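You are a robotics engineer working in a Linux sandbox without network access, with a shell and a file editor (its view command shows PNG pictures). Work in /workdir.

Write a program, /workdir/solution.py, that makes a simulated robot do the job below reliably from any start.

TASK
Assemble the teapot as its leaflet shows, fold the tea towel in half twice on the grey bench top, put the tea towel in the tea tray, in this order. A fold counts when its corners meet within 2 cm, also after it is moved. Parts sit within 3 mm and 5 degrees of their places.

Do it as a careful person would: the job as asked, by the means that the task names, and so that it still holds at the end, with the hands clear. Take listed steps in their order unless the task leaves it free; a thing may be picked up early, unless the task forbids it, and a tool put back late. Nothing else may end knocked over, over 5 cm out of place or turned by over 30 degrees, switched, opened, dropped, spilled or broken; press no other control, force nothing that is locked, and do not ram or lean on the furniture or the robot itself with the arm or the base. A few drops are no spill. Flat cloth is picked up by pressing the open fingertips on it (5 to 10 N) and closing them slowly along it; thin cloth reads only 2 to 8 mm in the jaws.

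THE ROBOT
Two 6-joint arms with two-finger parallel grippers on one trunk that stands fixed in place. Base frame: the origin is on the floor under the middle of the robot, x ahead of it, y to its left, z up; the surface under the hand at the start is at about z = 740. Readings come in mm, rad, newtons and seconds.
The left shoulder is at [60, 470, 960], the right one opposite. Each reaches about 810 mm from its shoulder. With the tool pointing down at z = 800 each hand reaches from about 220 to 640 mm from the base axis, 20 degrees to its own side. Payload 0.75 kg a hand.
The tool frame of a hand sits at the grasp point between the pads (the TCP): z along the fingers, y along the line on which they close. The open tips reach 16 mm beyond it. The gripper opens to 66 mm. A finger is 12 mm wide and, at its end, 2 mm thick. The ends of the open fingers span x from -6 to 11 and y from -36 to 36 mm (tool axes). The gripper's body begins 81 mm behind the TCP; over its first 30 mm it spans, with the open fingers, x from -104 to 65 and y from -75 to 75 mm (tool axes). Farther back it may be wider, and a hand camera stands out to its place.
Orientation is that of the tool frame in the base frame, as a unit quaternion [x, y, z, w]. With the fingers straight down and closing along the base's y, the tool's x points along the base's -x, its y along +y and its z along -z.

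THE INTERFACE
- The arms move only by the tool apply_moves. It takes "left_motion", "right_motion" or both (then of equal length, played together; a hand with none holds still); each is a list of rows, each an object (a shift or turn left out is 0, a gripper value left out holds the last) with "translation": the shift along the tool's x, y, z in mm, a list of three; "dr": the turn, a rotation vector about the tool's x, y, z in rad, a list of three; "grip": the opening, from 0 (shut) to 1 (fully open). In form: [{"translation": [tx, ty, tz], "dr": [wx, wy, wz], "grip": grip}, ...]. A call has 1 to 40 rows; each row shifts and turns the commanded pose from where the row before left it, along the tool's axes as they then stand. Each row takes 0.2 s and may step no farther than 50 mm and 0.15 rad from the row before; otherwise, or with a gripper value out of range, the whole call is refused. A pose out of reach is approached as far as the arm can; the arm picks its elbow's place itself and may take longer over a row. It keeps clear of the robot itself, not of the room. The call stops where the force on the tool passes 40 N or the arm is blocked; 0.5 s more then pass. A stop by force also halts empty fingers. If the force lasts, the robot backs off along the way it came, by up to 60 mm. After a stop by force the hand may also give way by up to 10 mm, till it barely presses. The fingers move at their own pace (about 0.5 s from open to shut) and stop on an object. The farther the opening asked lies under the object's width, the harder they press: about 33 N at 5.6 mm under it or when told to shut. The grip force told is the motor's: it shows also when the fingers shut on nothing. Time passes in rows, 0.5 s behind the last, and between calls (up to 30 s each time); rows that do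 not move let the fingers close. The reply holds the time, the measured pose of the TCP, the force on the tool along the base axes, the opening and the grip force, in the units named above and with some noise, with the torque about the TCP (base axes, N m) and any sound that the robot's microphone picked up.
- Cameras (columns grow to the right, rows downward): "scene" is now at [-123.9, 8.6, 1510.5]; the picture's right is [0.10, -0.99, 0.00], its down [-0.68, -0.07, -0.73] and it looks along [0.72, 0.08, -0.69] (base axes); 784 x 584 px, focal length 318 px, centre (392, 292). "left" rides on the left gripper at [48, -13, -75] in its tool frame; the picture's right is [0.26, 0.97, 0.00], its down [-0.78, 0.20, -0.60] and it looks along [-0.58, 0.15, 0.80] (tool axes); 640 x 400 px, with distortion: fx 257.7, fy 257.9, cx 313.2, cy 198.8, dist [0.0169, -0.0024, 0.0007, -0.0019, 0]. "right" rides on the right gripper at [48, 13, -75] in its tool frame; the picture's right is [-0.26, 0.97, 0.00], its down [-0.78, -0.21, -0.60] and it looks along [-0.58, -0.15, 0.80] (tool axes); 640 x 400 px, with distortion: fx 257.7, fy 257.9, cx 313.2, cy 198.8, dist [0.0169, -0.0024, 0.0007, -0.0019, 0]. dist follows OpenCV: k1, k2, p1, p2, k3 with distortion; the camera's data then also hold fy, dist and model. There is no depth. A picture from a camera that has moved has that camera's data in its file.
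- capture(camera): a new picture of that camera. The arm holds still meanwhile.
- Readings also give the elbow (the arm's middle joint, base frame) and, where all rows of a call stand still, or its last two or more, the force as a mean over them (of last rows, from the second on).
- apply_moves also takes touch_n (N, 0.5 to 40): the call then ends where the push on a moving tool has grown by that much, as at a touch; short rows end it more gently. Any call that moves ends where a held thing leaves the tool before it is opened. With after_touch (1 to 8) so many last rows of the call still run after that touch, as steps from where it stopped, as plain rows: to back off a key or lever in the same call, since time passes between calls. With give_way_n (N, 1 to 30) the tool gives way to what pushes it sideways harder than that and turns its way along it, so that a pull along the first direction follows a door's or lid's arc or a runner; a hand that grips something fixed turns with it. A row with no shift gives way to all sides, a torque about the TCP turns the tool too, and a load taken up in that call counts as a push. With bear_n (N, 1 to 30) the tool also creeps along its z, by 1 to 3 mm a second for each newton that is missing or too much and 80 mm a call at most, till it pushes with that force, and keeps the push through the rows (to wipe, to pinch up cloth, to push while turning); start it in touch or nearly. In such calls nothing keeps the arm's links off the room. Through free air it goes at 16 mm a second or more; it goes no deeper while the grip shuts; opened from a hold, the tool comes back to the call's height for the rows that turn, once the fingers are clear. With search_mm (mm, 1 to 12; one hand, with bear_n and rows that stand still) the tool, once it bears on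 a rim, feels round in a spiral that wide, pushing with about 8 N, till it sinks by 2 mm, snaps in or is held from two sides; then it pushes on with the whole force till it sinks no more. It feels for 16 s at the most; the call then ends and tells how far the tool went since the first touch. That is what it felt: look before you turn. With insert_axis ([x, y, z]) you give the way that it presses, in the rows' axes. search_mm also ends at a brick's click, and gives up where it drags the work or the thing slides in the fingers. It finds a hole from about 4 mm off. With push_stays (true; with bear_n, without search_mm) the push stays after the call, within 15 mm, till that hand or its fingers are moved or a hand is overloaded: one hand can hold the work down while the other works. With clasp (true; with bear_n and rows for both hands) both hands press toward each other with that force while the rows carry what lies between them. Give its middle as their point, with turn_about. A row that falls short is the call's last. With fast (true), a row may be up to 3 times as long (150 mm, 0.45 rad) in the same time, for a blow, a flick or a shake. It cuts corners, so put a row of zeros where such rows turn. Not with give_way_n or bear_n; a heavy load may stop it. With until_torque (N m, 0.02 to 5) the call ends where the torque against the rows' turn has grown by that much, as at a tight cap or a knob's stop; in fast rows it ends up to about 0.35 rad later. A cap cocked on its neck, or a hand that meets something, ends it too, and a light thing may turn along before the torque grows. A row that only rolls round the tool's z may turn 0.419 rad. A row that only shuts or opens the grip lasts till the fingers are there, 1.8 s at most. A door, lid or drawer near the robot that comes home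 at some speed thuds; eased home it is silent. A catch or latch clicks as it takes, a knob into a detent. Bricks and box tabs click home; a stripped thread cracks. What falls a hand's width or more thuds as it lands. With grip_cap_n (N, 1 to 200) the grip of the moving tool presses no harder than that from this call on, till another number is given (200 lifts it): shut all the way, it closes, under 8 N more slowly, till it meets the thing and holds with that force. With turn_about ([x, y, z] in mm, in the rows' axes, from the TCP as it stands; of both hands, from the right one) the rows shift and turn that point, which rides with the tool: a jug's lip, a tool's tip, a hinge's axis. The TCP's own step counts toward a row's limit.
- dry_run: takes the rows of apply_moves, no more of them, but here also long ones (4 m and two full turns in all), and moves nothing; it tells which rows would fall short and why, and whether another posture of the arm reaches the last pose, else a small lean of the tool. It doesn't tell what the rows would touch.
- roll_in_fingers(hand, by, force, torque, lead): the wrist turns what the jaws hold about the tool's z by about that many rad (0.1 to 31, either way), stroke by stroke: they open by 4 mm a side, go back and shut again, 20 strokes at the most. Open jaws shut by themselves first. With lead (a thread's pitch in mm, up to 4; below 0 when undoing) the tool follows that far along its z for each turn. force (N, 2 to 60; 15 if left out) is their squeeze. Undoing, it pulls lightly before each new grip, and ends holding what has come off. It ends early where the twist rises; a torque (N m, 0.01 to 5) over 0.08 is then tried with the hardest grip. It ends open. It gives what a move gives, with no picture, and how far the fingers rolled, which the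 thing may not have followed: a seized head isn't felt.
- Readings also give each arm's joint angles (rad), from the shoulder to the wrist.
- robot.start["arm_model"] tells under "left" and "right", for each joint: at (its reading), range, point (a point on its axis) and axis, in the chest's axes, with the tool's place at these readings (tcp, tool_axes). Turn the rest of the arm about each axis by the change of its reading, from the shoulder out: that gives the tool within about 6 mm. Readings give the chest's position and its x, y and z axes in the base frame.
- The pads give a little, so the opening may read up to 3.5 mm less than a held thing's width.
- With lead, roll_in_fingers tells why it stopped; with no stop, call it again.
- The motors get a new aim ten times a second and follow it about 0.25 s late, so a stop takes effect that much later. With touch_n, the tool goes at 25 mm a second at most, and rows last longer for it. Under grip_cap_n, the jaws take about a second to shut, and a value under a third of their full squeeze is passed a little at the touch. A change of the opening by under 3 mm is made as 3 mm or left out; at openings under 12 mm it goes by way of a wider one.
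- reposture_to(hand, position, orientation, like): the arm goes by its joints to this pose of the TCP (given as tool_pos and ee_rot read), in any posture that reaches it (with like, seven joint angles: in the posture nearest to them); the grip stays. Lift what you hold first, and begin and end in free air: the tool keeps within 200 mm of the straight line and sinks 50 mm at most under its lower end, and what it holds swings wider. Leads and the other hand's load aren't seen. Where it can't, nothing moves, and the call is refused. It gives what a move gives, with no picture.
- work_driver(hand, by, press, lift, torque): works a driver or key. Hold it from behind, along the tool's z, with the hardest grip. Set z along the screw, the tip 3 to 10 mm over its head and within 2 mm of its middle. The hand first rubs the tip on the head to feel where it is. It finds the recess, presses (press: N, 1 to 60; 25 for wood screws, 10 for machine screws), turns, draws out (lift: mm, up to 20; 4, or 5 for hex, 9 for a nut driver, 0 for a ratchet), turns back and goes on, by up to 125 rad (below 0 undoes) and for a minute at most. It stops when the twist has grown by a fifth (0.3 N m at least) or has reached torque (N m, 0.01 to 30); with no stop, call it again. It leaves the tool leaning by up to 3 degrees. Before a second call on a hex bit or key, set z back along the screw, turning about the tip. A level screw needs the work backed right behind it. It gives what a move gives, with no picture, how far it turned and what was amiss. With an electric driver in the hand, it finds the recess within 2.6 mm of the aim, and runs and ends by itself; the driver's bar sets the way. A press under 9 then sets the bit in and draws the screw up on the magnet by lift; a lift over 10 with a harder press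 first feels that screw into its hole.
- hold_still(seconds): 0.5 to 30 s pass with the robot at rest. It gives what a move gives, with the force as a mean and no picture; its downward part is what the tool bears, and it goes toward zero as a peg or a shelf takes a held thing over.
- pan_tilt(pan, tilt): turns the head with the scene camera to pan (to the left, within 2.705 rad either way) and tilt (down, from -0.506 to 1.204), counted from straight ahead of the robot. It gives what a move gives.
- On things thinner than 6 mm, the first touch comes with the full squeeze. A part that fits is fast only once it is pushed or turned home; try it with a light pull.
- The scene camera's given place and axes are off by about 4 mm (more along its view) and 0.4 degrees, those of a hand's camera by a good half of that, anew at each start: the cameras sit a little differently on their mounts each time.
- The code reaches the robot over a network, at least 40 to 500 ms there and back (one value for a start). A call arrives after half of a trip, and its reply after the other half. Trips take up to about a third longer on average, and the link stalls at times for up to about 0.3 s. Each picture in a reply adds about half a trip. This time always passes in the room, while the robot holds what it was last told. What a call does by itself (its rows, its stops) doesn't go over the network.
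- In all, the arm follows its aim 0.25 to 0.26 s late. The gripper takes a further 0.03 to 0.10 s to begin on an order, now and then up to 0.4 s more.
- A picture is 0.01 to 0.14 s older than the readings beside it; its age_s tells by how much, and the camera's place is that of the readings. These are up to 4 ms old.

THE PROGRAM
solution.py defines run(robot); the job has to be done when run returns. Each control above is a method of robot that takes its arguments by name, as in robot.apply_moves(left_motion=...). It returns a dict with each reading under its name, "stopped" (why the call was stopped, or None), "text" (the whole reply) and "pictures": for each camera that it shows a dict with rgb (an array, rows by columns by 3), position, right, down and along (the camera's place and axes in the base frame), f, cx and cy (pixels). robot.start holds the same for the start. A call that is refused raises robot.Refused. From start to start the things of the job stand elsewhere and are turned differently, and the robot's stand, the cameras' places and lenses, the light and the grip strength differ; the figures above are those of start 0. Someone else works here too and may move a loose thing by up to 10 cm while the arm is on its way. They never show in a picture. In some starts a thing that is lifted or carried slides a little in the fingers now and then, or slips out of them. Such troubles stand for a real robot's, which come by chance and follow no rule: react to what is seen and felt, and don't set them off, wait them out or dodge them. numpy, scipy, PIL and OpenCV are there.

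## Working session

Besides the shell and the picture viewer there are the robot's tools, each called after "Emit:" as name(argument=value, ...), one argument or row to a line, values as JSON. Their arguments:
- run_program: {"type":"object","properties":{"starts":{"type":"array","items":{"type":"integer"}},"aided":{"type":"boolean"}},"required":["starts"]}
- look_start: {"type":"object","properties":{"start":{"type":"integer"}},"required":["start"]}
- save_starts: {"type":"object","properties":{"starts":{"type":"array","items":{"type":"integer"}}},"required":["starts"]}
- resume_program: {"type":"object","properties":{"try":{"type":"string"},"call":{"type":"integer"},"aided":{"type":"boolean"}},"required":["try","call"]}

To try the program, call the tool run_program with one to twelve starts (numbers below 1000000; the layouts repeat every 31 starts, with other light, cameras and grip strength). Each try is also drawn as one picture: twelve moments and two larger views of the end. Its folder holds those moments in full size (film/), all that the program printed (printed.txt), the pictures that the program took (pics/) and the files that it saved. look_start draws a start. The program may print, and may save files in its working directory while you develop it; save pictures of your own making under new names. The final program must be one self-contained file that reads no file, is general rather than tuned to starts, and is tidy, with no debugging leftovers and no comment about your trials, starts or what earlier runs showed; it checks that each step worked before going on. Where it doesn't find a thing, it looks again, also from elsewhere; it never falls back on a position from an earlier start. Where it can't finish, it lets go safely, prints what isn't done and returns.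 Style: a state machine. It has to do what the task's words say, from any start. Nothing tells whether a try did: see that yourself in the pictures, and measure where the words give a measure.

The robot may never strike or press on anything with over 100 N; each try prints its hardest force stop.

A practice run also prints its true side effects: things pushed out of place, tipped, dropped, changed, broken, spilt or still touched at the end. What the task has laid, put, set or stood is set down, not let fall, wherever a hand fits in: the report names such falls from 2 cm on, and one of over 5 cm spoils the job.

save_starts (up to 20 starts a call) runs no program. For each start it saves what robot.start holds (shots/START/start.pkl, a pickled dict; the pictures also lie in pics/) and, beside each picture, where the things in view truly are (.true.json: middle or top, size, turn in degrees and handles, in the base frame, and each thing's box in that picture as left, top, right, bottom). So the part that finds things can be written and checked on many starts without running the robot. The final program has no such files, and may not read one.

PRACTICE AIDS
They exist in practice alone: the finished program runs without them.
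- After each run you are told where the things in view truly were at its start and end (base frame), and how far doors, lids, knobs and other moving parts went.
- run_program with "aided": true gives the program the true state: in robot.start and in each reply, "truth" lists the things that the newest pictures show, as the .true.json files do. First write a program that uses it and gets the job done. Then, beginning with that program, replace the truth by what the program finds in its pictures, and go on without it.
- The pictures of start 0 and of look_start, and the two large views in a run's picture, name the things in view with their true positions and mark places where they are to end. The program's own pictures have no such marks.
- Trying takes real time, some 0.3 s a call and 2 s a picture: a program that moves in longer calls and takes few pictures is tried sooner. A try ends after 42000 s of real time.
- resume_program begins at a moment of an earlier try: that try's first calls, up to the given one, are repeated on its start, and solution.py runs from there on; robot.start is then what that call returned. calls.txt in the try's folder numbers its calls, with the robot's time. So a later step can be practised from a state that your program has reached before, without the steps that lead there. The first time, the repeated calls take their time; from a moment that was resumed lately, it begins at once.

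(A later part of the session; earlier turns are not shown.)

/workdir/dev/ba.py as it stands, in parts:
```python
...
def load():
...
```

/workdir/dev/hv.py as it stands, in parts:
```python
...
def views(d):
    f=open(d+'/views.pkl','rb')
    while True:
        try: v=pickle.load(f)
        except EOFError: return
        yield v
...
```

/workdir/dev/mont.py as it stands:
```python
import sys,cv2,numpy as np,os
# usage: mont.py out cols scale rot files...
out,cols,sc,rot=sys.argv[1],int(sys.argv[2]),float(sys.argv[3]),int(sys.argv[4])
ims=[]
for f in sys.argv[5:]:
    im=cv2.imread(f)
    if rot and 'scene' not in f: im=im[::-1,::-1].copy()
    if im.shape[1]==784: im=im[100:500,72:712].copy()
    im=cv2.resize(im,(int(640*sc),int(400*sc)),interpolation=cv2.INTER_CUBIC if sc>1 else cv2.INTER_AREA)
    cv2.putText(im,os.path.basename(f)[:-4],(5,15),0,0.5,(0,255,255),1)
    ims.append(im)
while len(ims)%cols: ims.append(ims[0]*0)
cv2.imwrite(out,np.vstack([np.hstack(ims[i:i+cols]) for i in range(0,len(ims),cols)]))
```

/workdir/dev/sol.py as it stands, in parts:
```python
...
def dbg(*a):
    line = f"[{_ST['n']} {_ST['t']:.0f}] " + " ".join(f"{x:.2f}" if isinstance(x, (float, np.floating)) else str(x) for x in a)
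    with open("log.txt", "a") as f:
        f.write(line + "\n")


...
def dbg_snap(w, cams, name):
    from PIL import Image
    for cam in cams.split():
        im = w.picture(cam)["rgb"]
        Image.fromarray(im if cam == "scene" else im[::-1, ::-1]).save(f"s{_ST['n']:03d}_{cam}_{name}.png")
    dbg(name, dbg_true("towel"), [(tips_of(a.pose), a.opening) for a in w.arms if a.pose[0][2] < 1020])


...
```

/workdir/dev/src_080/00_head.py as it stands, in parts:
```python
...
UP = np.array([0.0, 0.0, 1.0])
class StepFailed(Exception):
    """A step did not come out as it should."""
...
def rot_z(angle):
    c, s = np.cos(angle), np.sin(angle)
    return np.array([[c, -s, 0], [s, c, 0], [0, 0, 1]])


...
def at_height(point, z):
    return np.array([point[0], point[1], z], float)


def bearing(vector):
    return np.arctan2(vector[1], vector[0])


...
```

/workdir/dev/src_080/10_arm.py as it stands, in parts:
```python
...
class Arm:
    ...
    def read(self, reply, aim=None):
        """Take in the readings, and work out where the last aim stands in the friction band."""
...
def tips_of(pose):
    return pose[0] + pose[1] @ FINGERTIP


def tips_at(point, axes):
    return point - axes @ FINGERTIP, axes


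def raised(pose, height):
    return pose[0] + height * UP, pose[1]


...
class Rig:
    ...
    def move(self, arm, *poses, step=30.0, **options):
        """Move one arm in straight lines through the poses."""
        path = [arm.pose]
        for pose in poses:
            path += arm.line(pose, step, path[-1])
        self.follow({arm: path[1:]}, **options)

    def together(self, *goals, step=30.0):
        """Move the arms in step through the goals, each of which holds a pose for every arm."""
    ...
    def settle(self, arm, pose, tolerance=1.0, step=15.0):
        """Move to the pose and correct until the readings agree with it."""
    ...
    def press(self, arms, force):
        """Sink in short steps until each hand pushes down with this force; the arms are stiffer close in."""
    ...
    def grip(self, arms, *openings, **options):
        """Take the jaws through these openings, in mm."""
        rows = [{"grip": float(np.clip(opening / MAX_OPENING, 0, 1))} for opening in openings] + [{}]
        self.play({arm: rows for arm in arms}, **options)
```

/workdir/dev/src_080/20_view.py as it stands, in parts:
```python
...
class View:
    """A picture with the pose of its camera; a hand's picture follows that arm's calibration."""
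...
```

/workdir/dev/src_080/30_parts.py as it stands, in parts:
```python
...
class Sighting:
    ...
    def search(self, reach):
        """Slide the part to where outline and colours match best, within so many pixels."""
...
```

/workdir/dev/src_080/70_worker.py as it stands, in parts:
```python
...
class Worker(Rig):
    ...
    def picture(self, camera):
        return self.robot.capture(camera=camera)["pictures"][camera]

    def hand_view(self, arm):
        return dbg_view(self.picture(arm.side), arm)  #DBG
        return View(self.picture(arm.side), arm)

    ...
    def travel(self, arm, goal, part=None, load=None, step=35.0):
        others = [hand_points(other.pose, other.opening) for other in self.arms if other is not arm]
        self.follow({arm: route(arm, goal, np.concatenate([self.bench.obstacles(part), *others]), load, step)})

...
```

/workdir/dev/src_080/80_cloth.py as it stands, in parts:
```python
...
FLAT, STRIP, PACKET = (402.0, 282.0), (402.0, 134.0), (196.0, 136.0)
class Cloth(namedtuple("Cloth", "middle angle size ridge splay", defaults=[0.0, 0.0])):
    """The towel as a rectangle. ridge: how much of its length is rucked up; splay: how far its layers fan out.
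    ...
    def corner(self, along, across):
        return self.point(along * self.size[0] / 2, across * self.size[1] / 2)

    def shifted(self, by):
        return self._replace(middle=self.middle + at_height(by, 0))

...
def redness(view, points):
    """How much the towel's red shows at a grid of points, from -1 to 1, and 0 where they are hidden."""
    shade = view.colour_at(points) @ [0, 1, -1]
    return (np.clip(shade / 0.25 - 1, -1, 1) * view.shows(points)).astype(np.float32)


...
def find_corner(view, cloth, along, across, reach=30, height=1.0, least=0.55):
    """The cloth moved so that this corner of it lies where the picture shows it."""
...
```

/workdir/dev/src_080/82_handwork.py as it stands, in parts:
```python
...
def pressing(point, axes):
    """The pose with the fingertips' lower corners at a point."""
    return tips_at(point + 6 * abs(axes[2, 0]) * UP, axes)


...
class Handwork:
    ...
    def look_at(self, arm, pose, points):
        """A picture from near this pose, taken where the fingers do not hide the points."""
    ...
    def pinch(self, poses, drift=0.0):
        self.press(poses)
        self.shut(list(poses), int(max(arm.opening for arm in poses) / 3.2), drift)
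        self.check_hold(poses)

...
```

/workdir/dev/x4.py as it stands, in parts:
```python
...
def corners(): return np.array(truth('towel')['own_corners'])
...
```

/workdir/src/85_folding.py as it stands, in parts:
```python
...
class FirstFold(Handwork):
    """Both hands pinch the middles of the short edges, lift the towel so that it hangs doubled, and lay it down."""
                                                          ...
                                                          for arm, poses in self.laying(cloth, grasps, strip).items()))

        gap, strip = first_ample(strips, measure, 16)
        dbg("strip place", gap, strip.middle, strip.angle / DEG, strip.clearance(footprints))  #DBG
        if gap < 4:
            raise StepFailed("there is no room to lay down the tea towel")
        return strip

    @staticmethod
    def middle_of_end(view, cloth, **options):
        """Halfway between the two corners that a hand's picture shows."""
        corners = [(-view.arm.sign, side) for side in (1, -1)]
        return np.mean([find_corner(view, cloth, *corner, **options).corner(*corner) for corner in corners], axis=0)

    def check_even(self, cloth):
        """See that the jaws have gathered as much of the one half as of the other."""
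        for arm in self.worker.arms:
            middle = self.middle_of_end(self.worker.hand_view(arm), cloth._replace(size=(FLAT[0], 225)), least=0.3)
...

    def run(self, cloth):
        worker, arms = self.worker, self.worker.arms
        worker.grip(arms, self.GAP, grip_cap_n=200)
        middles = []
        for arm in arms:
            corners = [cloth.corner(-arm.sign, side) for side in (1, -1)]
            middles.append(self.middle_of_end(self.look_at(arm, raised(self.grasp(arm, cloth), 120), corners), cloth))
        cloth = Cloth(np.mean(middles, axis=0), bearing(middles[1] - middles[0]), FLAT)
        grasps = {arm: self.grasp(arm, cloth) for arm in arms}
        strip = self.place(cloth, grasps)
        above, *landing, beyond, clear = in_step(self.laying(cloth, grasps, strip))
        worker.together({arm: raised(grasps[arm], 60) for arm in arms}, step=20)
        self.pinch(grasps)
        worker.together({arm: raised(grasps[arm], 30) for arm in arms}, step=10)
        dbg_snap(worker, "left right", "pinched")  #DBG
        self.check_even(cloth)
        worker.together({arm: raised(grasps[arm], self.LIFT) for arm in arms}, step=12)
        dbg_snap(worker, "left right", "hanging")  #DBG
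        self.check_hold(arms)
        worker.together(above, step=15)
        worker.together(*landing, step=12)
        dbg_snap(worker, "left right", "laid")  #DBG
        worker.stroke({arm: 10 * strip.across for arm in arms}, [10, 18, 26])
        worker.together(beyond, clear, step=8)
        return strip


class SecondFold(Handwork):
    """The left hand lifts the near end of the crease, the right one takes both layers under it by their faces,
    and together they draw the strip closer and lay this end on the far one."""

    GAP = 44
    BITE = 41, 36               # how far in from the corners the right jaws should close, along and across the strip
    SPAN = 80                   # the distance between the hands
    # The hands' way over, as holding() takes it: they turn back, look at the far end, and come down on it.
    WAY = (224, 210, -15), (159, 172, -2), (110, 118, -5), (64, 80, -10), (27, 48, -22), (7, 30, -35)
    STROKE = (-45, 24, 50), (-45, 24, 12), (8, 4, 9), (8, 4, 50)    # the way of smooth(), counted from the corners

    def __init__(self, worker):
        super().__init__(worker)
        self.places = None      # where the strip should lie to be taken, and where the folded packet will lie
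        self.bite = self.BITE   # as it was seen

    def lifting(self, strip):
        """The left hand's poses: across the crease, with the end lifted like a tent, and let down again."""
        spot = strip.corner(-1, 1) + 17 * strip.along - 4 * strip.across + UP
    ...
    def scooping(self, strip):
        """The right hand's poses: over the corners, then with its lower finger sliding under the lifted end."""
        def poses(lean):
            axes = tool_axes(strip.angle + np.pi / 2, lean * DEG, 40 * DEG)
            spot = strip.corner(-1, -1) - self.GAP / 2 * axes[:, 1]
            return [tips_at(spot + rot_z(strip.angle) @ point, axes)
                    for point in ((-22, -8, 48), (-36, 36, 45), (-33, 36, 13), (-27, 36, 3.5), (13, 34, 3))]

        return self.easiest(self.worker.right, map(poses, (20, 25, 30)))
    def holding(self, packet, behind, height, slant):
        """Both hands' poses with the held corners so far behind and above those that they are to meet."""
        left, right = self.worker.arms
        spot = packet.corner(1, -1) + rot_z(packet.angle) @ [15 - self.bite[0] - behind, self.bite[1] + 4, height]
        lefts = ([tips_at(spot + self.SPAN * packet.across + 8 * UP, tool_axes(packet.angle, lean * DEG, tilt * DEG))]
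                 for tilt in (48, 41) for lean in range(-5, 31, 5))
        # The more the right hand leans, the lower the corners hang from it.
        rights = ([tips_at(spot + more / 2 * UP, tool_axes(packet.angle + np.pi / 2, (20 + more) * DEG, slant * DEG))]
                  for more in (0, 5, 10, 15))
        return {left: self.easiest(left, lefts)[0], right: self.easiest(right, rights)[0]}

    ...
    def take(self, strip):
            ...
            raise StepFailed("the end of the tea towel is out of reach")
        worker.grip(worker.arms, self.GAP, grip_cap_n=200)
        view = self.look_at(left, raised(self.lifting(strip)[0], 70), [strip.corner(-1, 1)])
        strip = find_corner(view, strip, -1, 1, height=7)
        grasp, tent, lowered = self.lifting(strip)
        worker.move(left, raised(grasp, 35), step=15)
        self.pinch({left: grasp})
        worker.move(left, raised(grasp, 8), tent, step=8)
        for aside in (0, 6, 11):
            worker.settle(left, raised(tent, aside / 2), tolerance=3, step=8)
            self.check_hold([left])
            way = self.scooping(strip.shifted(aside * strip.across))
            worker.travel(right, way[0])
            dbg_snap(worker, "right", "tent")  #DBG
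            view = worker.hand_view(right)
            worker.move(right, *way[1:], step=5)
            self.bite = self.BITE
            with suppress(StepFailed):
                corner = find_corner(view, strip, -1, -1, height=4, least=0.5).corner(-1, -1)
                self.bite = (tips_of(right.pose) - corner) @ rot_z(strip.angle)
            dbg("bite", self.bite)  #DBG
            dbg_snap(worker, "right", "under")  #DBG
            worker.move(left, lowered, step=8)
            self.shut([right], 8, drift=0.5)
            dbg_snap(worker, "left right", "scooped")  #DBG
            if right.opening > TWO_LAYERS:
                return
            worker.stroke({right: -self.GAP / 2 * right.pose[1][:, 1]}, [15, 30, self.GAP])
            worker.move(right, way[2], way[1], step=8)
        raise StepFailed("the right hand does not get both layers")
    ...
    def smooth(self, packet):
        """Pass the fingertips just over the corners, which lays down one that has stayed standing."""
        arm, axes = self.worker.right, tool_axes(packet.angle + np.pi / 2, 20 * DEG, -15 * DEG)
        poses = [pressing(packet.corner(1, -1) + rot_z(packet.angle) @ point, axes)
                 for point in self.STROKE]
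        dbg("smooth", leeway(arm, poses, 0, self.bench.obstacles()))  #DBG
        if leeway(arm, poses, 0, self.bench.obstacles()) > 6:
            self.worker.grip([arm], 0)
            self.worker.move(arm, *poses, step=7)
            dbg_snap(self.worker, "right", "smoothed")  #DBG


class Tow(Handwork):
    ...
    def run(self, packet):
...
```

```bash
cd /workdir && python dev/mont.py dev/t2.png 2 1 1 $(for r in 090 091 092; do ls runs/${r}_start1001/pics/*right.png | tail -1; done) runs/080_start1001/pics/482_right.png $(ls runs/088_start1015/pics/*right.png | tail -4 | head -2); grep -h -E "\] (under|scooped) " runs/07[6-9]_*/log.txt | sed -E 's/.*\] (under|scooped) TRUE \[\[[^]]*\], \[[^]]*\], \[[^]]*, ([0-9]+)\], \[[^]]*, ([0-9]+)\]\].* d23 ([0-9]+).*/\1 \2 \3 \4/' | paste - - | sort -k3 -n | tail -12
```

```text
under 743 748 10	scooped 770 773 9
under 743 748 11	scooped 768 771 9
under 743 748 9	scooped 768 769 6
under 744 748 10	scooped 767 768 6
under 744 748 11	scooped 769 772 8
under 744 748 8	scooped 766 769 8
under 745 748 10	scooped 771 774 8
under 746 749 10	scooped 771 774 8
under 747 749 9	scooped 774 777 9
under 744 750 10	scooped 767 771 9
under 749 750 9	scooped 773 775 8
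under 741 766 30	scooped 764 767 5
```

View /workdir/dev/t2.png

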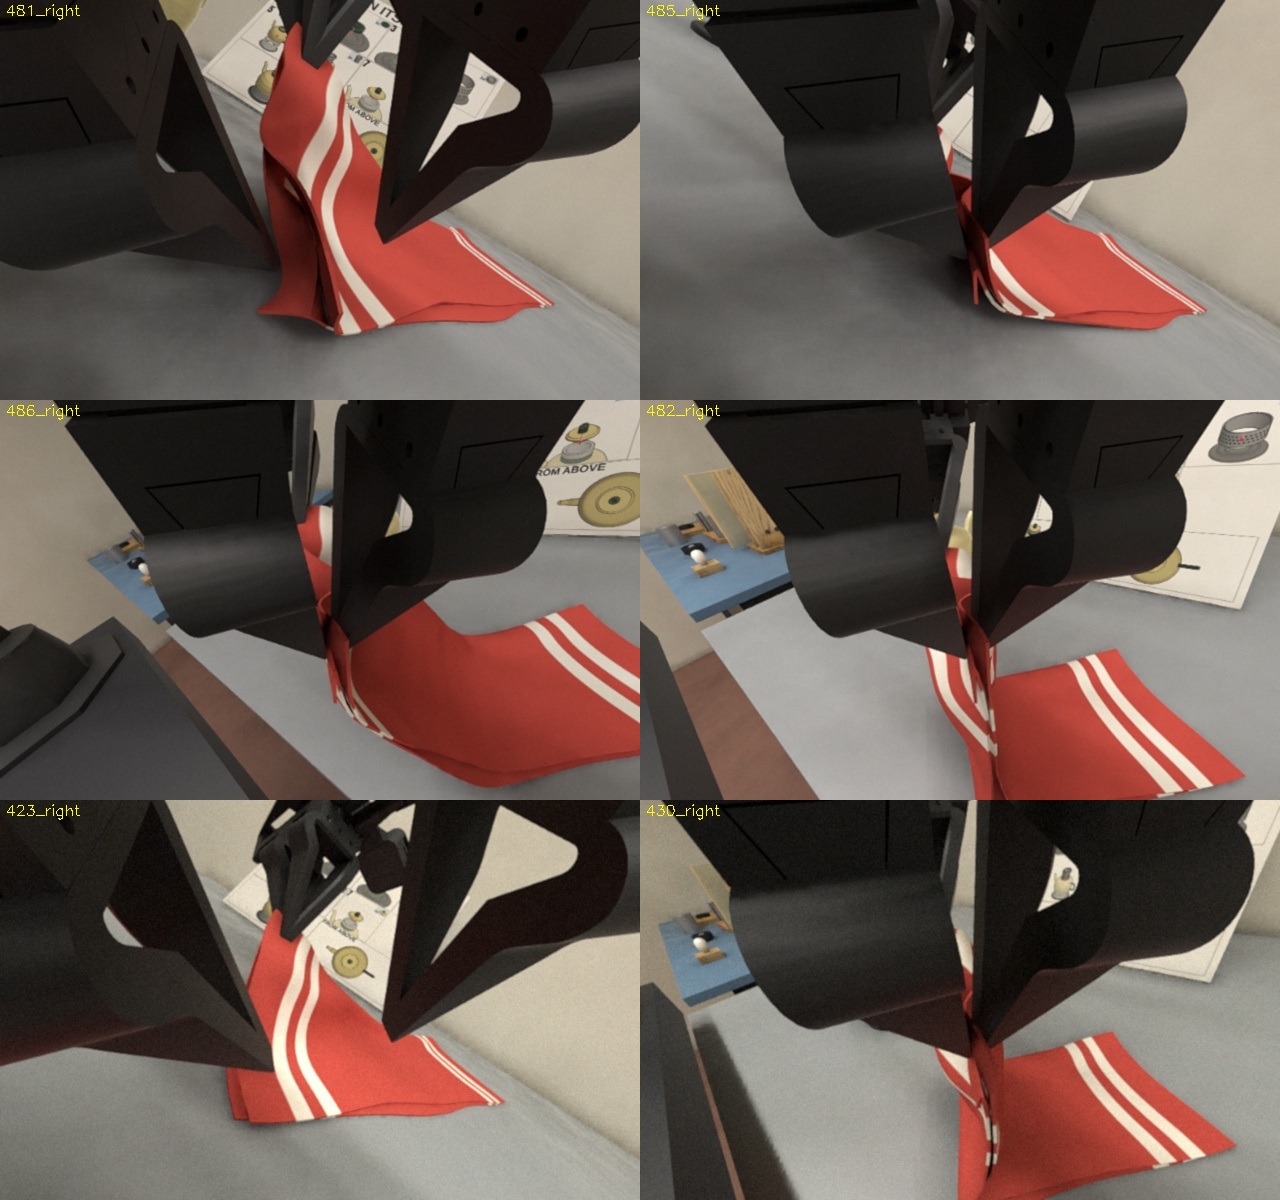

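```bash
cd /workdir && grep -l -E "\] under TRUE.*766\]\] " runs/07[6-9]_*/log.txt; grep -c "\] under " runs/07[6-9]_*/log.txt | grep -v ":1"; python - <<'E'
import cv2,glob,numpy as np,re
fs=sorted(glob.glob('/workdir/runs/07[89]_*/s*_right_under.png'))[:20]
T=[]
for f in fs:
    im=cv2.imread(f)[80:380,170:450].copy();d=f.rsplit('/',1)[0]
    b=re.search(r'bite \[(.*?)\]',open(d+'/log.txt').read())[1]
    cv2.putText(im,d[-3:]+' '+b[:10],(5,15),0,0.5,(0,255,255),1);T.append(im)
cv2.imwrite('/workdir/dev/t1.png',np.vstack([np.hstack(T[i:i+5]) for i in range(0,20,5)]))
E
```

```text
runs/078_start295/log.txt
runs/077_start289/log.txt:0
runs/077_start291/log.txt:0
```

View /workdir/dev/t1.png

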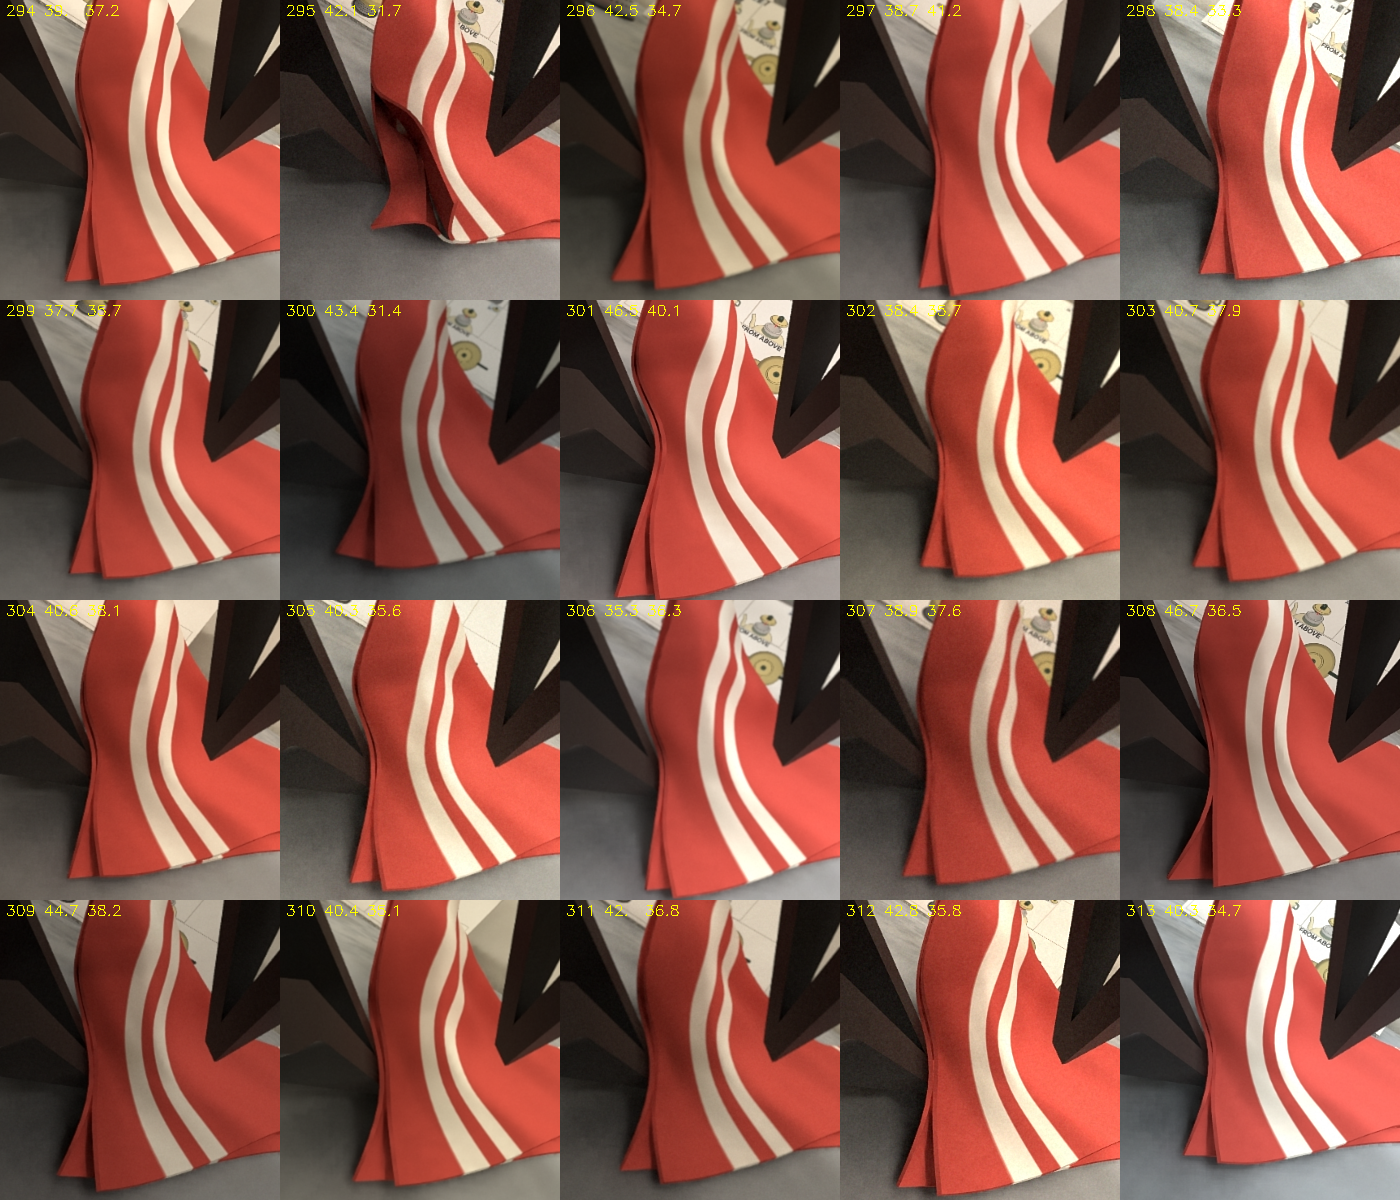

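```bash
cd /workdir && grep -n "STATE take_end" runs/078_start295/log.txt runs/078_start297/log.txt && python - <<'E'
p='/workdir/src/85_folding.py'
s=open(p).read()
s=s.replace('''            return [tips_at(spot + rot_z(strip.angle) @ point, axes)
                    for point in ((-22, -8, 48), (-36, 36, 45), (-33, 36, 13), (-27, 36, 3.5), (13, 34, 3))]
''','''            return [tips_at(spot + rot_z(strip.angle) @ point, axes) for point in self.SCOOP]
''')
s=s.replace('''    STROKE = (-45, 24, 50), (-45, 24, 12), (8, 4, 9), (8, 4, 50)    # the way of smooth(), counted from the corners
''','''    # The ways of the right fingertips for scooping() and smooth(): along, across and up from the corners.
    SCOOP = (-22, -8, 48), (-36, 38, 45), (-33, 38, 13), (-27, 38, 3.5), (-8, 42, 3), (3, 42, 3), (13, 36, 3)
    STROKE = (-45, 24, 50), (-45, 24, 12), (8, 4, 9), (8, 4, 50)
''')
s=s.replace('''        poses = [pressing(packet.corner(1, -1) + rot_z(packet.angle) @ point, axes)
                 for point in self.STROKE]
''','''        poses = [pressing(packet.corner(1, -1) + rot_z(packet.angle) @ point, axes) for point in self.STROKE]
''')
open(p,'w').write(s)
E
cat > /tmp/tr.txt <<'E'
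def trial(self):
    f = self.second_fold; strip = self.towel
    worker, (left, right) = self.worker, self.worker.arms
    worker.grip(worker.arms, f.GAP, grip_cap_n=200)
    view = f.look_at(left, raised(f.lifting(strip)[0], 70), [strip.corner(-1, 1)])
    strip = find_corner(view, strip, -1, 1, height=7)
    grasp, tent, lowered = f.lifting(strip)
    worker.move(left, raised(grasp, 35), step=15)
    f.pinch({left: grasp})
    worker.move(left, raised(grasp, 8), tent, step=8)
    worker.settle(left, tent, tolerance=3, step=8)
    worker.travel(right, f.scooping(strip)[0])
    for aside in ASIDES:
        way = f.scooping(strip.shifted(aside * strip.across))
        dbg_snap(worker, "right", f"tent{aside}")
        worker.move(right, *way[1:-1], step=5)
        dbg_snap(worker, "right", f"edge{aside}")
        worker.move(right, way[-1], step=5)
        dbg_snap(worker, "right", f"under{aside}")
        worker.move(right, *way[-2::-1], step=8)
    raise KeyboardInterrupt
Job.trial = trial
BEGIN = "trial"
E
N=$(grep "STATE take_end" runs/078_start295/log.txt | sed -E 's/\[([0-9]+) .*/\1/'); echo $N; sh dev/mk.sh "$(cat /tmp/tr.txt)
ASIDES = 0, 5, 10, 15, -3, -6" runs/078_start295/state$N.pkl
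```

```text
runs/078_start295/log.txt:218:[384 750] STATE take_end
runs/078_start297/log.txt:219:[375 743] STATE take_end
384
```

Emit:
resume_program(
  try="078_start295",
  call=384,
  aided=true,
)

```text
start 295: the program ran to its end; ended at 879 s after 53 calls; force stops 0; side effects: tt towel is still touched; picture: runs/093_start295/film.png
truly, at the start (base frame, mm): teapot warmer base middle [522.0, 301.0, 746.0], turned -57.0 degrees; candle dish middle [621.0, -113.0, 746.0], turned -37.0 degrees; tealight middle [668.0, -352.0, 748.0], turned 43.0 degrees; warmer ring middle [605.0, 514.0, 762.0], turned -173.0 degrees; enamel teapot middle [309.0, 396.0, 786.0], turned -87.0 degrees; tea strainer middle [479.0, 461.0, 773.0], turned 159.0 degrees; teapot lid middle [595.0, -461.0, 756.0], turned 149.0 degrees; tea towel middle [391.0, -21.0, 741.0], its own corners [[244.0, -226.0, 741.0], [525.0, -227.0, 741.0], [531.0, 175.0, 741.0], [250.0, 176.0, 743.0]], 100% lying open; grey bench top top [550.0, 0.0, 740.0], turned -90.0 degrees; tray top [334.0, -352.0, 746.0], turned -98.0 degrees; tea tray middle [334.0, -352.0, 749.0], turned -98.0 degrees
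truly, at the end (base frame, mm): teapot warmer base middle [522.0, 301.0, 746.0], turned -57.0 degrees; warmer ring middle [522.0, 302.0, 768.0], turned 164.0 degrees; enamel teapot middle [522.0, 302.0, 831.0], turned 178.0 degrees; tea strainer middle [522.0, 302.0, 855.0], turned 141.0 degrees; tea towel middle [539.0, -103.0, 750.0], its own corners [[675.0, -272.0, 743.0], [670.0, -268.0, 741.0], [340.0, -38.0, 741.0], [342.0, -45.0, 743.0]], 50% lying open; grey bench top top [550.0, 0.0, 740.0], turned -90.0 degrees; tea tray middle [334.0, -352.0, 749.0], turned -98.0 degrees; teapot leaflet middle [770.0, 162.0, 873.0], turned -82.0 degrees
```

```bash
cd /workdir && D=$(ls -d runs/* | tail -1); grep -E "\] (tent|edge|under)|close|FAIL" $D/log.txt | cut -c1-110; cat > dev/crops.py <<'E'
import cv2,sys,numpy as np,os
T=[];n=int(sys.argv[1])
for f in sys.argv[2:]:
    im=cv2.imread(f)[80:380,170:450].copy()
    cv2.putText(im,f.split('/')[-2][-4:]+' '+f.rsplit('_',1)[1][:-4],(5,15),0,0.5,(0,255,255),1);T.append(im)
while len(T)%n: T.append(T[0]*0)
cv2.imwrite('/workdir/dev/t1.png',np.vstack([np.hstack(T[i:i+n]) for i in range(0,len(T),n)]))
E
python dev/crops.py 4 $(ls $D/s*_right_{edge,under}*.png | sort)
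```

```text
[18 790] tent0 TRUE [[675, -272, 743], [670, -268, 741], [340, -37, 741], [343, -43, 743]] top 829.0 sides [38
[20 797] edge0 TRUE [[675, -272, 743], [670, -268, 741], [341, -38, 741], [343, -44, 743]] top 829.0 sides [38
[22 799] under0 TRUE [[675, -272, 743], [670, -268, 741], [341, -40, 741], [343, -48, 748]] top 829.0 sides [3
[24 805] tent5 TRUE [[675, -272, 743], [670, -268, 741], [340, -38, 741], [342, -44, 743]] top 829.0 sides [38
[24 805]    close 11.80 obst 17.25 []
[26 812] edge5 TRUE [[675, -272, 743], [670, -268, 741], [340, -38, 741], [342, -44, 743]] top 829.0 sides [38
[26 812]    close 13.39 obst 37.75 []
[28 814] under5 TRUE [[675, -272, 743], [670, -268, 741], [341, -40, 741], [343, -46, 745]] top 829.0 sides [3
[28 814]    close 11.87 obst 17.25 []
[30 820] tent10 TRUE [[675, -272, 743], [670, -268, 741], [340, -38, 741], [342, -44, 743]] top 829.0 sides [3
[30 820]    close 8.29 obst 18.99 []
[32 827] edge10 TRUE [[675, -272, 743], [670, -268, 741], [340, -38, 741], [342, -44, 743]] top 829.0 sides [3
[32 827]    close 9.12 obst 40.33 []
[34 829] under10 TRUE [[675, -272, 743], [670, -268, 741], [340, -39, 741], [343, -45, 744]] top 829.0 sides [
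[34 829]    close 8.29 obst 18.99 []
[36 835] tent15 TRUE [[675, -272, 743], [670, -268, 741], [340, -38, 741], [342, -44, 743]] top 829.0 sides [3
[36 835]    close 5.84 obst 21.68 []
[38 842] edge15 TRUE [[675, -272, 743], [670, -268, 741], [340, -38, 741], [342, -44, 743]] top 829.0 sides [3
[38 842]    close 4.63 obst 42.93 []
[40 844] under15 TRUE [[675, -272, 743], [670, -268, 741], [340, -38, 741], [342, -45, 743]] top 829.0 sides [
[40 844]    close 4.57 obst 21.68 []
[42 850] tent-3 TRUE [[675, -272, 743], [670, -268, 741], [340, -38, 741], [342, -44, 743]] top 829.0 sides [3
[44 856] edge-3 TRUE [[675, -272, 743], [670, -268, 741], [341, -39, 741], [342, -45, 743]] top 829.0 sides [3
[46 858] under-3 TRUE [[675, -272, 743], [670, -268, 741], [341, -41, 741], [343, -49, 748]] top 829.0 sides [
[48 864] tent-6 TRUE [[675, -272, 743], [670, -268, 741], [340, -38, 741], [342, -44, 743]] top 829.0 sides [3
[50 871] edge-6 TRUE [[675, -272, 743], [670, -268, 741], [341, -39, 741], [342, -45, 744]] top 829.0 sides [3
[52 873] under-6 TRUE [[675, -272, 743], [670, -268, 741], [342, -42, 741], [343, -51, 748]] top 829.0 sides [
```

View /workdir/dev/t1.png

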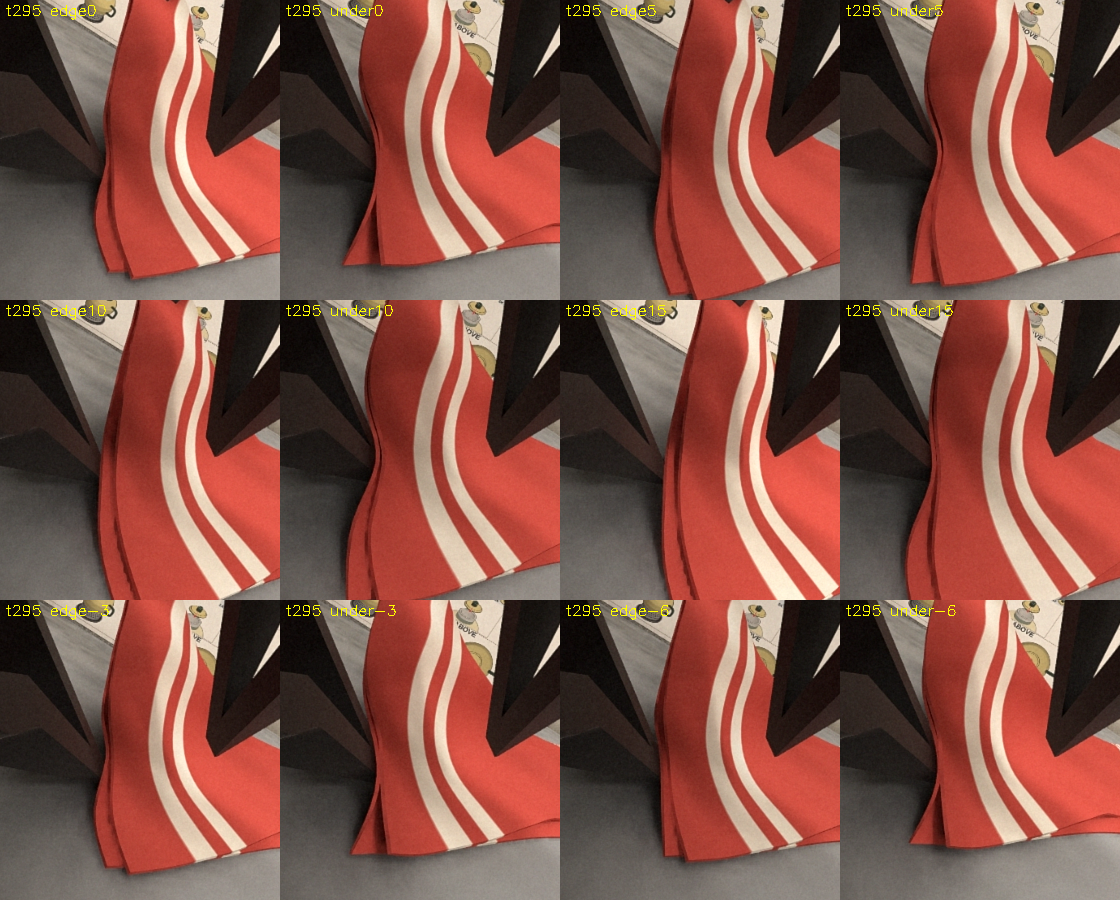

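```bash
cd /workdir && python - <<'E'
p='/workdir/src/85_folding.py'
s=open(p).read()
s=s.replace("(-36, 38, 45), (-33, 38, 13), (-27, 38, 3.5), (-8, 42, 3), (3, 42, 3), (13, 36, 3)","(-36, 40, 45), (-33, 40, 13), (-27, 40, 3.5), (-8, 45, 3), (3, 45, 3), (13, 37, 3)")
s=s.replace("BITE = 41, 36               # how far","BITE = np.array([41, 39])   # how far")
s=s.replace("SPAN = 80                   #","SPAN = 78                   #")
s=s.replace("for aside in (0, 6, 11):","for aside in (0, 4, 8):")
s=s.replace('''                self.bite = (tips_of(right.pose) - corner) @ rot_z(strip.angle)
            dbg("bite", self.bite)  #DBG
''','''                seen = ((tips_of(right.pose) - corner) @ rot_z(strip.angle))[:2]
                self.bite = self.BITE + (seen - self.BITE) * (0.3, 0.6)     # A view at so flat an angle is uncertain.
                dbg("bite", seen)  #DBG
''')
s=s.replace("[15 - self.bite[0] - behind, self.bite[1] + 4, height]","[17 - self.bite[0] - behind, self.bite[1] + 5, height]")
old=s[s.index("    @staticmethod\n    def middle_of_end"):s.index("    def run(self, cloth):")]
s=s.replace(old,'''    def middle_of_end(self, arm, cloth):
        """Halfway between the two corners at this hand's end, as its camera sees them."""
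        corners = [(-arm.sign, side) for side in (1, -1)]
        view = self.look_at(arm, raised(self.grasp(arm, cloth), 120), [cloth.corner(*corner) for corner in corners])
        return np.mean([find_corner(view, cloth, *corner).corner(*corner) for corner in corners], axis=0)

    def check_even(self, cloth):
        """See that the jaws have gathered as much of the one half as of the other."""
        gathered = cloth._replace(size=(FLAT[0], FLAT[1] - self.GAP))
        for arm in self.worker.arms:
            view = self.worker.hand_view(arm)
            middle = np.mean([find_side(view, gathered, -arm.sign, side) for side in (1, -1)], axis=0)
            dbg("even", (middle - tips_of(arm.pose)) @ cloth.across)  #DBG
            if abs((middle - tips_of(arm.pose)) @ cloth.across) > 8:
                raise StepFailed(f"the {arm.side} hand has not pinched the tea towel at its middle")

    def take(self, cloth, grasps):
        """Pinch both ends. If that goes wrong, the fingers spread out again what they have gathered."""
        worker = self.worker
        worker.together({arm: raised(pose, 60) for arm, pose in grasps.items()}, step=20)
        try:
            self.pinch(grasps)
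            worker.together({arm: raised(pose, 30) for arm, pose in grasps.items()}, step=10)
            dbg_snap(worker, "left right", "pinched")  #DBG
            self.check_even(cloth)
        except StepFailed:
            if all(arm.opening < self.GAP / 2 for arm in grasps):
                self.press(grasps)
                worker.grip(worker.arms, *np.arange(6, self.GAP + 4, 3.2))
                dbg_snap(worker, "left right", "spread")  #DBG
            raise

''')
s=s.replace('''        middles = []
        for arm in arms:
            corners = [cloth.corner(-arm.sign, side) for side in (1, -1)]
            middles.append(self.middle_of_end(self.look_at(arm, raised(self.grasp(arm, cloth), 120), corners), cloth))
''','''        middles = [self.middle_of_end(arm, cloth) for arm in arms]
''')
s=s.replace('''        worker.together({arm: raised(grasps[arm], 60) for arm in arms}, step=20)
        self.pinch(grasps)
        worker.together({arm: raised(grasps[arm], 30) for arm in arms}, step=10)
        dbg_snap(worker, "left right", "pinched")  #DBG
        self.check_even(cloth)
''','''        self.take(cloth, grasps)
''')
open(p,'w').write(s)
p='/workdir/src/80_cloth.py'
s=open(p).read()
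s+='''

def find_side(view, cloth, along, across, reach=30):
    """A point on the long edge that ends at this corner; the corner itself may lie outside the picture."""
    steps = np.mgrid[0:110:2, -reach - 2:reach + 3].transpose(1, 2, 0)
    inward = np.array([-along * cloth.along, -across * cloth.across])
    red = redness(view, cloth.corner(along, across) + UP + steps @ inward)
    rise = np.mean(np.maximum(red[:, 4:], 0) * np.maximum(-red[:, :-4], 0), axis=0)
    if rise.max() < 0.08:
        raise StepFailed("an edge of the tea towel is not where it should be")
    return cloth.corner(along, across) + (np.convolve(rise, np.ones(5), "same").argmax() - reach) * inward[1]
'''
open(p,'w').write(s)
E
python build.py lib; sed -n 1,40p dev/rep.py; cat dev/pinch_t.py | head -40
```

```text
def rep(f,*pairs):
    f='/workdir/'+(f if '/' in f else __import__('glob').glob(f'/workdir/src/{f}*')[0][9:]);s=open(f).read()
    for a,b in zip(pairs[::2],pairs[1::2]):
        if '...' in a and a not in s:
            x,y=a.split('...');assert s.count(x)==1,(x,s.count(x));i=s.index(x);j=s.index(y,i+len(x)) if y else len(s);s=s[:i]+b+s[j:]
        else:
            assert s.count(a)==1,(a,s.count(a));s=s.replace(a,b)
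    open(f,'w').write(s)
from pv import *
for d in sys.argv[1:]:
    if not os.path.exists(d+'/log.txt'): continue
    L=open(d+'/log.txt').read().split('\n');on=False;out=[]
    for l in L:
        if 'STATE' in l: on='fold_once' in l;C=[]
        m=re.search(r'corner \S+ \S+ (\S+) \[(.*?)\]',l)
        if m and on: C.append(np.array(m[2].split(),float))
        m=re.match(r'\[(\d+) \d+\] pinched .*?TRUE (\[\[.*?\]\]) top (\S+)',l)
        if m and on and len(C)==4:
            cloth=Cloth(np.mean(C,0),bearing(C[2]+C[3]-C[0]-C[1]),FLAT)
            for side,k,e in(('left',-1,-1),('right',0,1)):
                try: v=snap_view(f'{d}/s{int(m[1])+k:03d}_{side}_pinched.png',2.5)
                except Exception as ex: out.append('x');continue
                for s in(1,-1):
                    D=np.arange(85,145,2)
                    g=np.array([[cloth.point(e*a,s*x) for a in range(125,141,3)] for x in D])
                    r=redness(v,g);bare=(r.max(1)<=0)&(r.min(1)<0)
                    out.append('%s/%s'%(D[r.max(1)>0].max() if (r.max(1)>0).any() else '-',D[bare].min() if bare.any() else '-'))
    if out: print(d[5:],*out)
```

```bash
cd /workdir && cat dev/pv.py; cat > dev/even_t.py <<'E'
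from pv import *
import glob,pickle
R=[]
for d in sys.argv[1:]:
    if not os.path.exists(d+'/views.pkl'): continue
    f=open(d+'/views.pkl','rb');out=[]
    while True:
        try: r=pickle.load(f)
        except EOFError: break
        if r['tag']!='check_even': continue
        a=Arm(r['side']);a.joints,a.opening,a.offset,a.shoulder,a.stand,a.mount=r['q'],r['w'],r['offset'],r['shoulder'],r['stand'],r['mount']
        v=View(r['pic'],a);c=np.array(r['truth']['towel']['own_corners'],float)
        cloth=Cloth(at_height(c.mean(0),741),bearing(c[0]+c[1]-c[2]-c[3]),(402,234))
        k=c[2:] if a.sign>0 else c[:2];t=tips_of(a.pose);true=np.sort((k-t)@cloth.across)[::-1]
        try:
            e=np.array([(find_side(v,cloth,-a.sign,s)-t)@cloth.across for s in (1,-1)])
            m=[]
            for s in (1,-1):
                steps = np.mgrid[0:110:2, -32:33].transpose(1, 2, 0);inward = np.array([a.sign * cloth.along, -s * cloth.across])
                red = redness(v, cloth.corner(-a.sign, s) + UP + steps @ inward);m.append(np.mean(np.maximum(red[:, 4:], 0) * np.maximum(-red[:, :-4], 0), axis=0).max())
            R.append([a.sign,*(e-true),e.mean(),true.mean(),*m])
            if abs(e.mean())>4 or min(m)<0.2: print(d,r['side'],e,true,m)
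        except StepFailed as ex: print(d,r['side'],ex)
R=np.array(R)
for s in (1,-1):
    X=R[R[:,0]==s];print(len(X),X.mean(0).round(2),X.std(0).round(2),X.min(0).round(2),X.max(0).round(2),sep='\n')
E
python dev/even_t.py runs/068_* runs/07[5-9]_* runs/085_*
```

```text
from sv import *
import os
GIVEN={'left':([48,-13,-75],[[0.26,0.97,0],[-0.78,0.20,-0.60],[-0.58,0.15,0.80]]),'right':([48,13,-75],[[-0.26,0.97,0],[-0.78,-0.21,-0.60],[-0.58,-0.15,0.80]])}
S0=pickle.load(open('/workdir/shots/0/start.pkl','rb'))
for side in GIVEN:
    R=Rotation.from_quat(S0[side+'_ee_rot']).as_matrix();p=S0['pictures'][side]
    GIVEN[side]=(np.array(p['position'])-S0[side+'_tool_pos'])@R,R.T@rot(rotvec(np.column_stack([p[k] for k in('right','down','along')])))
def snap_view(f,opening):
    """View for a dbg snapshot file"""
    d=os.path.dirname(f);side=f.split('_')[-2];im=np.array(Image.open(f))[::-1,::-1];n=int(os.path.basename(f)[1:4])
    for g in sorted(glob.glob(d+f'/pics/*_{side}.png'))[::-1]:
        if np.array_equal(np.array(Image.open(g).convert('RGB')),im): break
    else: raise KeyError(f)
    j=json.load(open(g[:-3]+'json'));j['rgb']=np.ascontiguousarray(im)
    a=Arm(side);s=first_state(d)['arms'][side=='right'];vars(a).update(s)
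    R=rot(rotvec(np.column_stack([j[k] for k in('right','down','along')])))@GIVEN[side][1].T;p=np.array(j['position'])-R@GIVEN[side][0]
    a.joints=a.angles(p-a.given_shoulder,R);a.opening=opening
    return View(j,a)
runs/068_start219 left [ 118.4 -116.6] [ 114.9 -118.1] [np.float32(0.19910488), np.float32(0.30198458)]
runs/068_start234 left [ 112.5 -114.5] [ 110.5 -113.4] [np.float32(0.18252508), np.float32(0.39222693)]
runs/068_start235 left [ 116.3 -116.7] [ 112.8 -118.2] [np.float32(0.19997792), np.float32(0.29909363)]
runs/076_start251 left [ 116.2 -118.8] [ 113.  -120.5] [np.float32(0.19902243), np.float32(0.29045853)]
runs/077_start283 left [ 115.2 -115.8] [ 114.4 -115.9] [np.float32(0.1952724), np.float32(0.31685176)]
runs/077_start288 left [ 115.3 -113.7] [ 110.3 -113.6] [np.float32(0.16873772), np.float32(0.47460255)]
56
[ 1.   3.3  1.   0.  -2.1  0.2  0.3]
[0.  1.  0.9 0.5 0.9 0.  0. ]
[ 1.   0.8 -1.5 -1.3 -3.8  0.2  0.2]
[1.  5.4 3.  1.2 0.6 0.3 0.5]
56
[-1.   1.5  1.1  2.1  0.8  0.3  0.3]
[0.  1.1 1.2 0.5 0.9 0.  0.1]
[-1.  -1.1 -1.9  0.6 -1.2  0.2  0.3]
[-1.   3.5  3.5  3.   3.2  0.3  0.5]
```

```bash
cd /workdir && sed -i 's/if rise.max() < 0.08:/if rise.max() < 0.05:/' src/80_cloth.py && N=$(grep "STATE fold_once" runs/078_start295/log.txt | sed -E 's/\[([0-9]+) .*/\1/'); echo $N; cat > /tmp/fail.txt <<'E'
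_ce = FirstFold.check_even
def ce(self, cloth):
    _ce(self, cloth)
    if not hasattr(self, "once"):
        self.once = 1
        raise StepFailed("forced")
FirstFold.check_even = ce
E
sh dev/mk.sh "$(cat /tmp/fail.txt)" runs/078_start295/state$N.pkl
```

```text
336
```

Emit:
resume_program(
  try="078_start295",
  call=336,
  aided=true,
)

```text
start 295: the program ran to its end; ended at 1034 s after 191 calls; force stops 0; side effects: none; picture: runs/094_start295/film.png
truly, at the start (base frame, mm): teapot warmer base middle [522.0, 301.0, 746.0], turned -57.0 degrees; candle dish middle [621.0, -113.0, 746.0], turned -37.0 degrees; tealight middle [668.0, -352.0, 748.0], turned 43.0 degrees; warmer ring middle [605.0, 514.0, 762.0], turned -173.0 degrees; enamel teapot middle [309.0, 396.0, 786.0], turned -87.0 degrees; tea strainer middle [479.0, 461.0, 773.0], turned 159.0 degrees; teapot lid middle [595.0, -461.0, 756.0], turned 149.0 degrees; tea towel middle [391.0, -21.0, 741.0], its own corners [[244.0, -226.0, 741.0], [525.0, -227.0, 741.0], [531.0, 175.0, 741.0], [250.0, 176.0, 743.0]], 100% lying open; grey bench top top [550.0, 0.0, 740.0], turned -90.0 degrees; tray top [334.0, -352.0, 746.0], turned -98.0 degrees; tea tray middle [334.0, -352.0, 749.0], turned -98.0 degrees
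truly, at the end (base frame, mm): teapot warmer base middle [522.0, 301.0, 746.0], turned -57.0 degrees; warmer ring middle [522.0, 302.0, 768.0], turned 164.0 degrees; enamel teapot middle [522.0, 302.0, 831.0], turned 178.0 degrees; tea strainer middle [522.0, 302.0, 855.0], turned 141.0 degrees; teapot lid middle [523.0, 302.0, 897.0], turned -118.0 degrees; tea towel middle [347.0, -345.0, 750.0], its own corners [[276.0, -251.0, 749.0], [280.0, -251.0, 747.0], [279.0, -253.0, 752.0], [276.0, -251.0, 750.0]], 27% lying open; grey bench top top [550.0, 0.0, 740.0], turned -90.0 degrees; tray top [334.0, -352.0, 746.0], turned -98.0 degrees
fold_once: forced
All done.
```

```bash
cd /workdir && D=$(ls -d runs/* | tail -1); grep -E "\] (see|spread|pinched|even|laid|under|free|bite|SEE)|close|FAIL|STATE" $D/log.txt | sed -E 's/ open .* d01/ d01/; s/\{\}.*//' | cut -c1-190
```

```text
[0 650] STATE fold_once
[18 681] pinched TRUE [[271, -229, 742], [506, -226, 741], [508, 177, 741], [275, 174, 744]] top 783.0 sides [403 233 403 235] d01 235 d23 233 d03 403 d12 403 d02 470 d13 462 
[19 681] even -0.13
[20 681] even 1.23
[29 695] spread TRUE [[250, -223, 742], [528, -224, 741], [531, 175, 741], [253, 170, 744]] top 750.0 sides [399 278 393 278] d01 278 d23 278 d03 393 d12 399 d02 487 d13 480 
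[29 695] FAILED forced 
[29 695] STATE let_go_of_towel
[31 700] STATE look_at_towel
[35 708] see TRUE [[251, -224, 742], [524, -223, 741], [528, 172, 741], [255, 170, 744]] top 753.0 sides [395 273 394 273] d01 273 d23 273 d03 394 d12 395 d02 483 d13 476 
[35 708] SEE [389.1 -21.7] 89.37 [407.6 278.3] 0.93
[35 708] STATE fold_once
[53 745] pinched TRUE [[270, -230, 742], [504, -228, 741], [508, 175, 741], [274, 173, 744]] top 783.0 sides [403 234 403 234] d01 234 d23 234 d03 403 d12 403 d02 470 d13 462 
[54 745] even 0.30
[55 745] even 1.80
[62 760] laid TRUE [[375, -218, 743], [374, -212, 741], [290, 182, 741], [280, 173, 745]] top 767.0 sides [399 119 402 118] d01 6 d23 14 d03 402 d12 403 d02 409 d13 396 
[64 766] STATE look_at_towel
[64 766]    close 99 obst 37.79 [('right', 3, array([ 33.1,  59.1,  26.1,  -0. ,  94.8, -64.5]))]
[68 773] see TRUE [[374, -218, 743], [373, -212, 741], [286, 180, 741], [278, 172, 745]] top 754.0 sides [399 140 401 138] d01 6 d23 12 d03 402 d12 402 d02 408 d13 396 
[68 773] SEE [390.5  -2.1] 103.24 [153.7 412.6] 0.88
[68 773] STATE slide_towel
[78 804] STATE look_at_towel
[78 804]    close 99 obst 160.48 [('right', 2, array([ 22.1,  66. ,  20. ,  13.7,  72.4, -34. ]))]
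[82 811] see TRUE [[679, -281, 743], [674, -277, 741], [351, -46, 741], [351, -57, 745]] top 755.0 sides [396 140 397 138] d01 7 d23 12 d03 397 d12 397 d02 404 d13 391 
[82 811] SEE [ 548.  -110.2] 145.23 [149.6 405.9] 0.89
[82 811] STATE take_end
[103 865] bite [37.6 35.1]
[104 865] under TRUE [[674, -272, 743], [668, -267, 741], [341, -36, 741], [342, -44, 745]] top 832.0 sides [390 136 402 138] d01 8 d23 9 d03 403 d12 400 d02 408 d13 395 
[109 871] STATE fold_again
[109 871]    close 13.39 obst 37.33 []
[128 900] free TRUE [[450, -103, 743], [447, -99, 741], [446, -104, 745], [451, -104, 744]] top 761.0 sides [204 140 199 132] d01 5 d23 5 d03 2 d12 6 d02 5 d13 7 
[132 910] STATE look_at_towel
[136 918] see TRUE [[450, -103, 743], [447, -99, 741], [446, -104, 745], [451, -104, 744]] top 761.0 sides [204 140 199 132] d01 5 d23 5 d03 2 d12 6 d02 5 d13 7 
[136 918] SEE [423.    6.8] 137.95 [149.9 210.5] 0.90
[136 918] STATE slide_towel
[145 949] STATE look_at_towel
[149 957] see TRUE [[402, 7, 743], [402, 2, 741], [406, 4, 747], [403, 8, 744]] top 761.0 sides [199 134 202 141] d01 5 d23 6 d03 2 d12 7 d02 6 d13 7 
[149 957] SEE [346.5 -93.8] 92.29 [160.4 209. ] 0.88
[149 957] STATE slide_towel
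[157 976] STATE look_at_towel
[161 983] see TRUE [[376, 16, 743], [377, 11, 741], [381, 14, 747], [377, 17, 744]] top 761.0 sides [199 134 201 141] d01 5 d23 6 d03 2 d12 8 d02 7 d13 7 
[161 983] SEE [344.8 -95.1] 106.39 [159.1 212.8] 0.87
[161 983] STATE put_in_tray
[175 1005] pinched TRUE [[377, 13, 743], [378, 8, 741], [378, 10, 746], [377, 14, 744]] top 765.0 sides [200 137 193 106] d01 5 d23 5 d03 1 d12 5 d02 4 d13 7 
[185 1025] STATE look_at_towel
[189 1031] see TRUE [[276, -251, 749], [280, -251, 747], [279, -253, 752], [276, -251, 750]] top 769.0 sides [198 137 193 138] d01 4 d23 4 d03 1 d12 5 d02 5 d13 5 
[189 1031] SEE [ 334.4 -348.6] 160.71 [151.9 243.6] 0.80
[189 1031] STATE check_result
```

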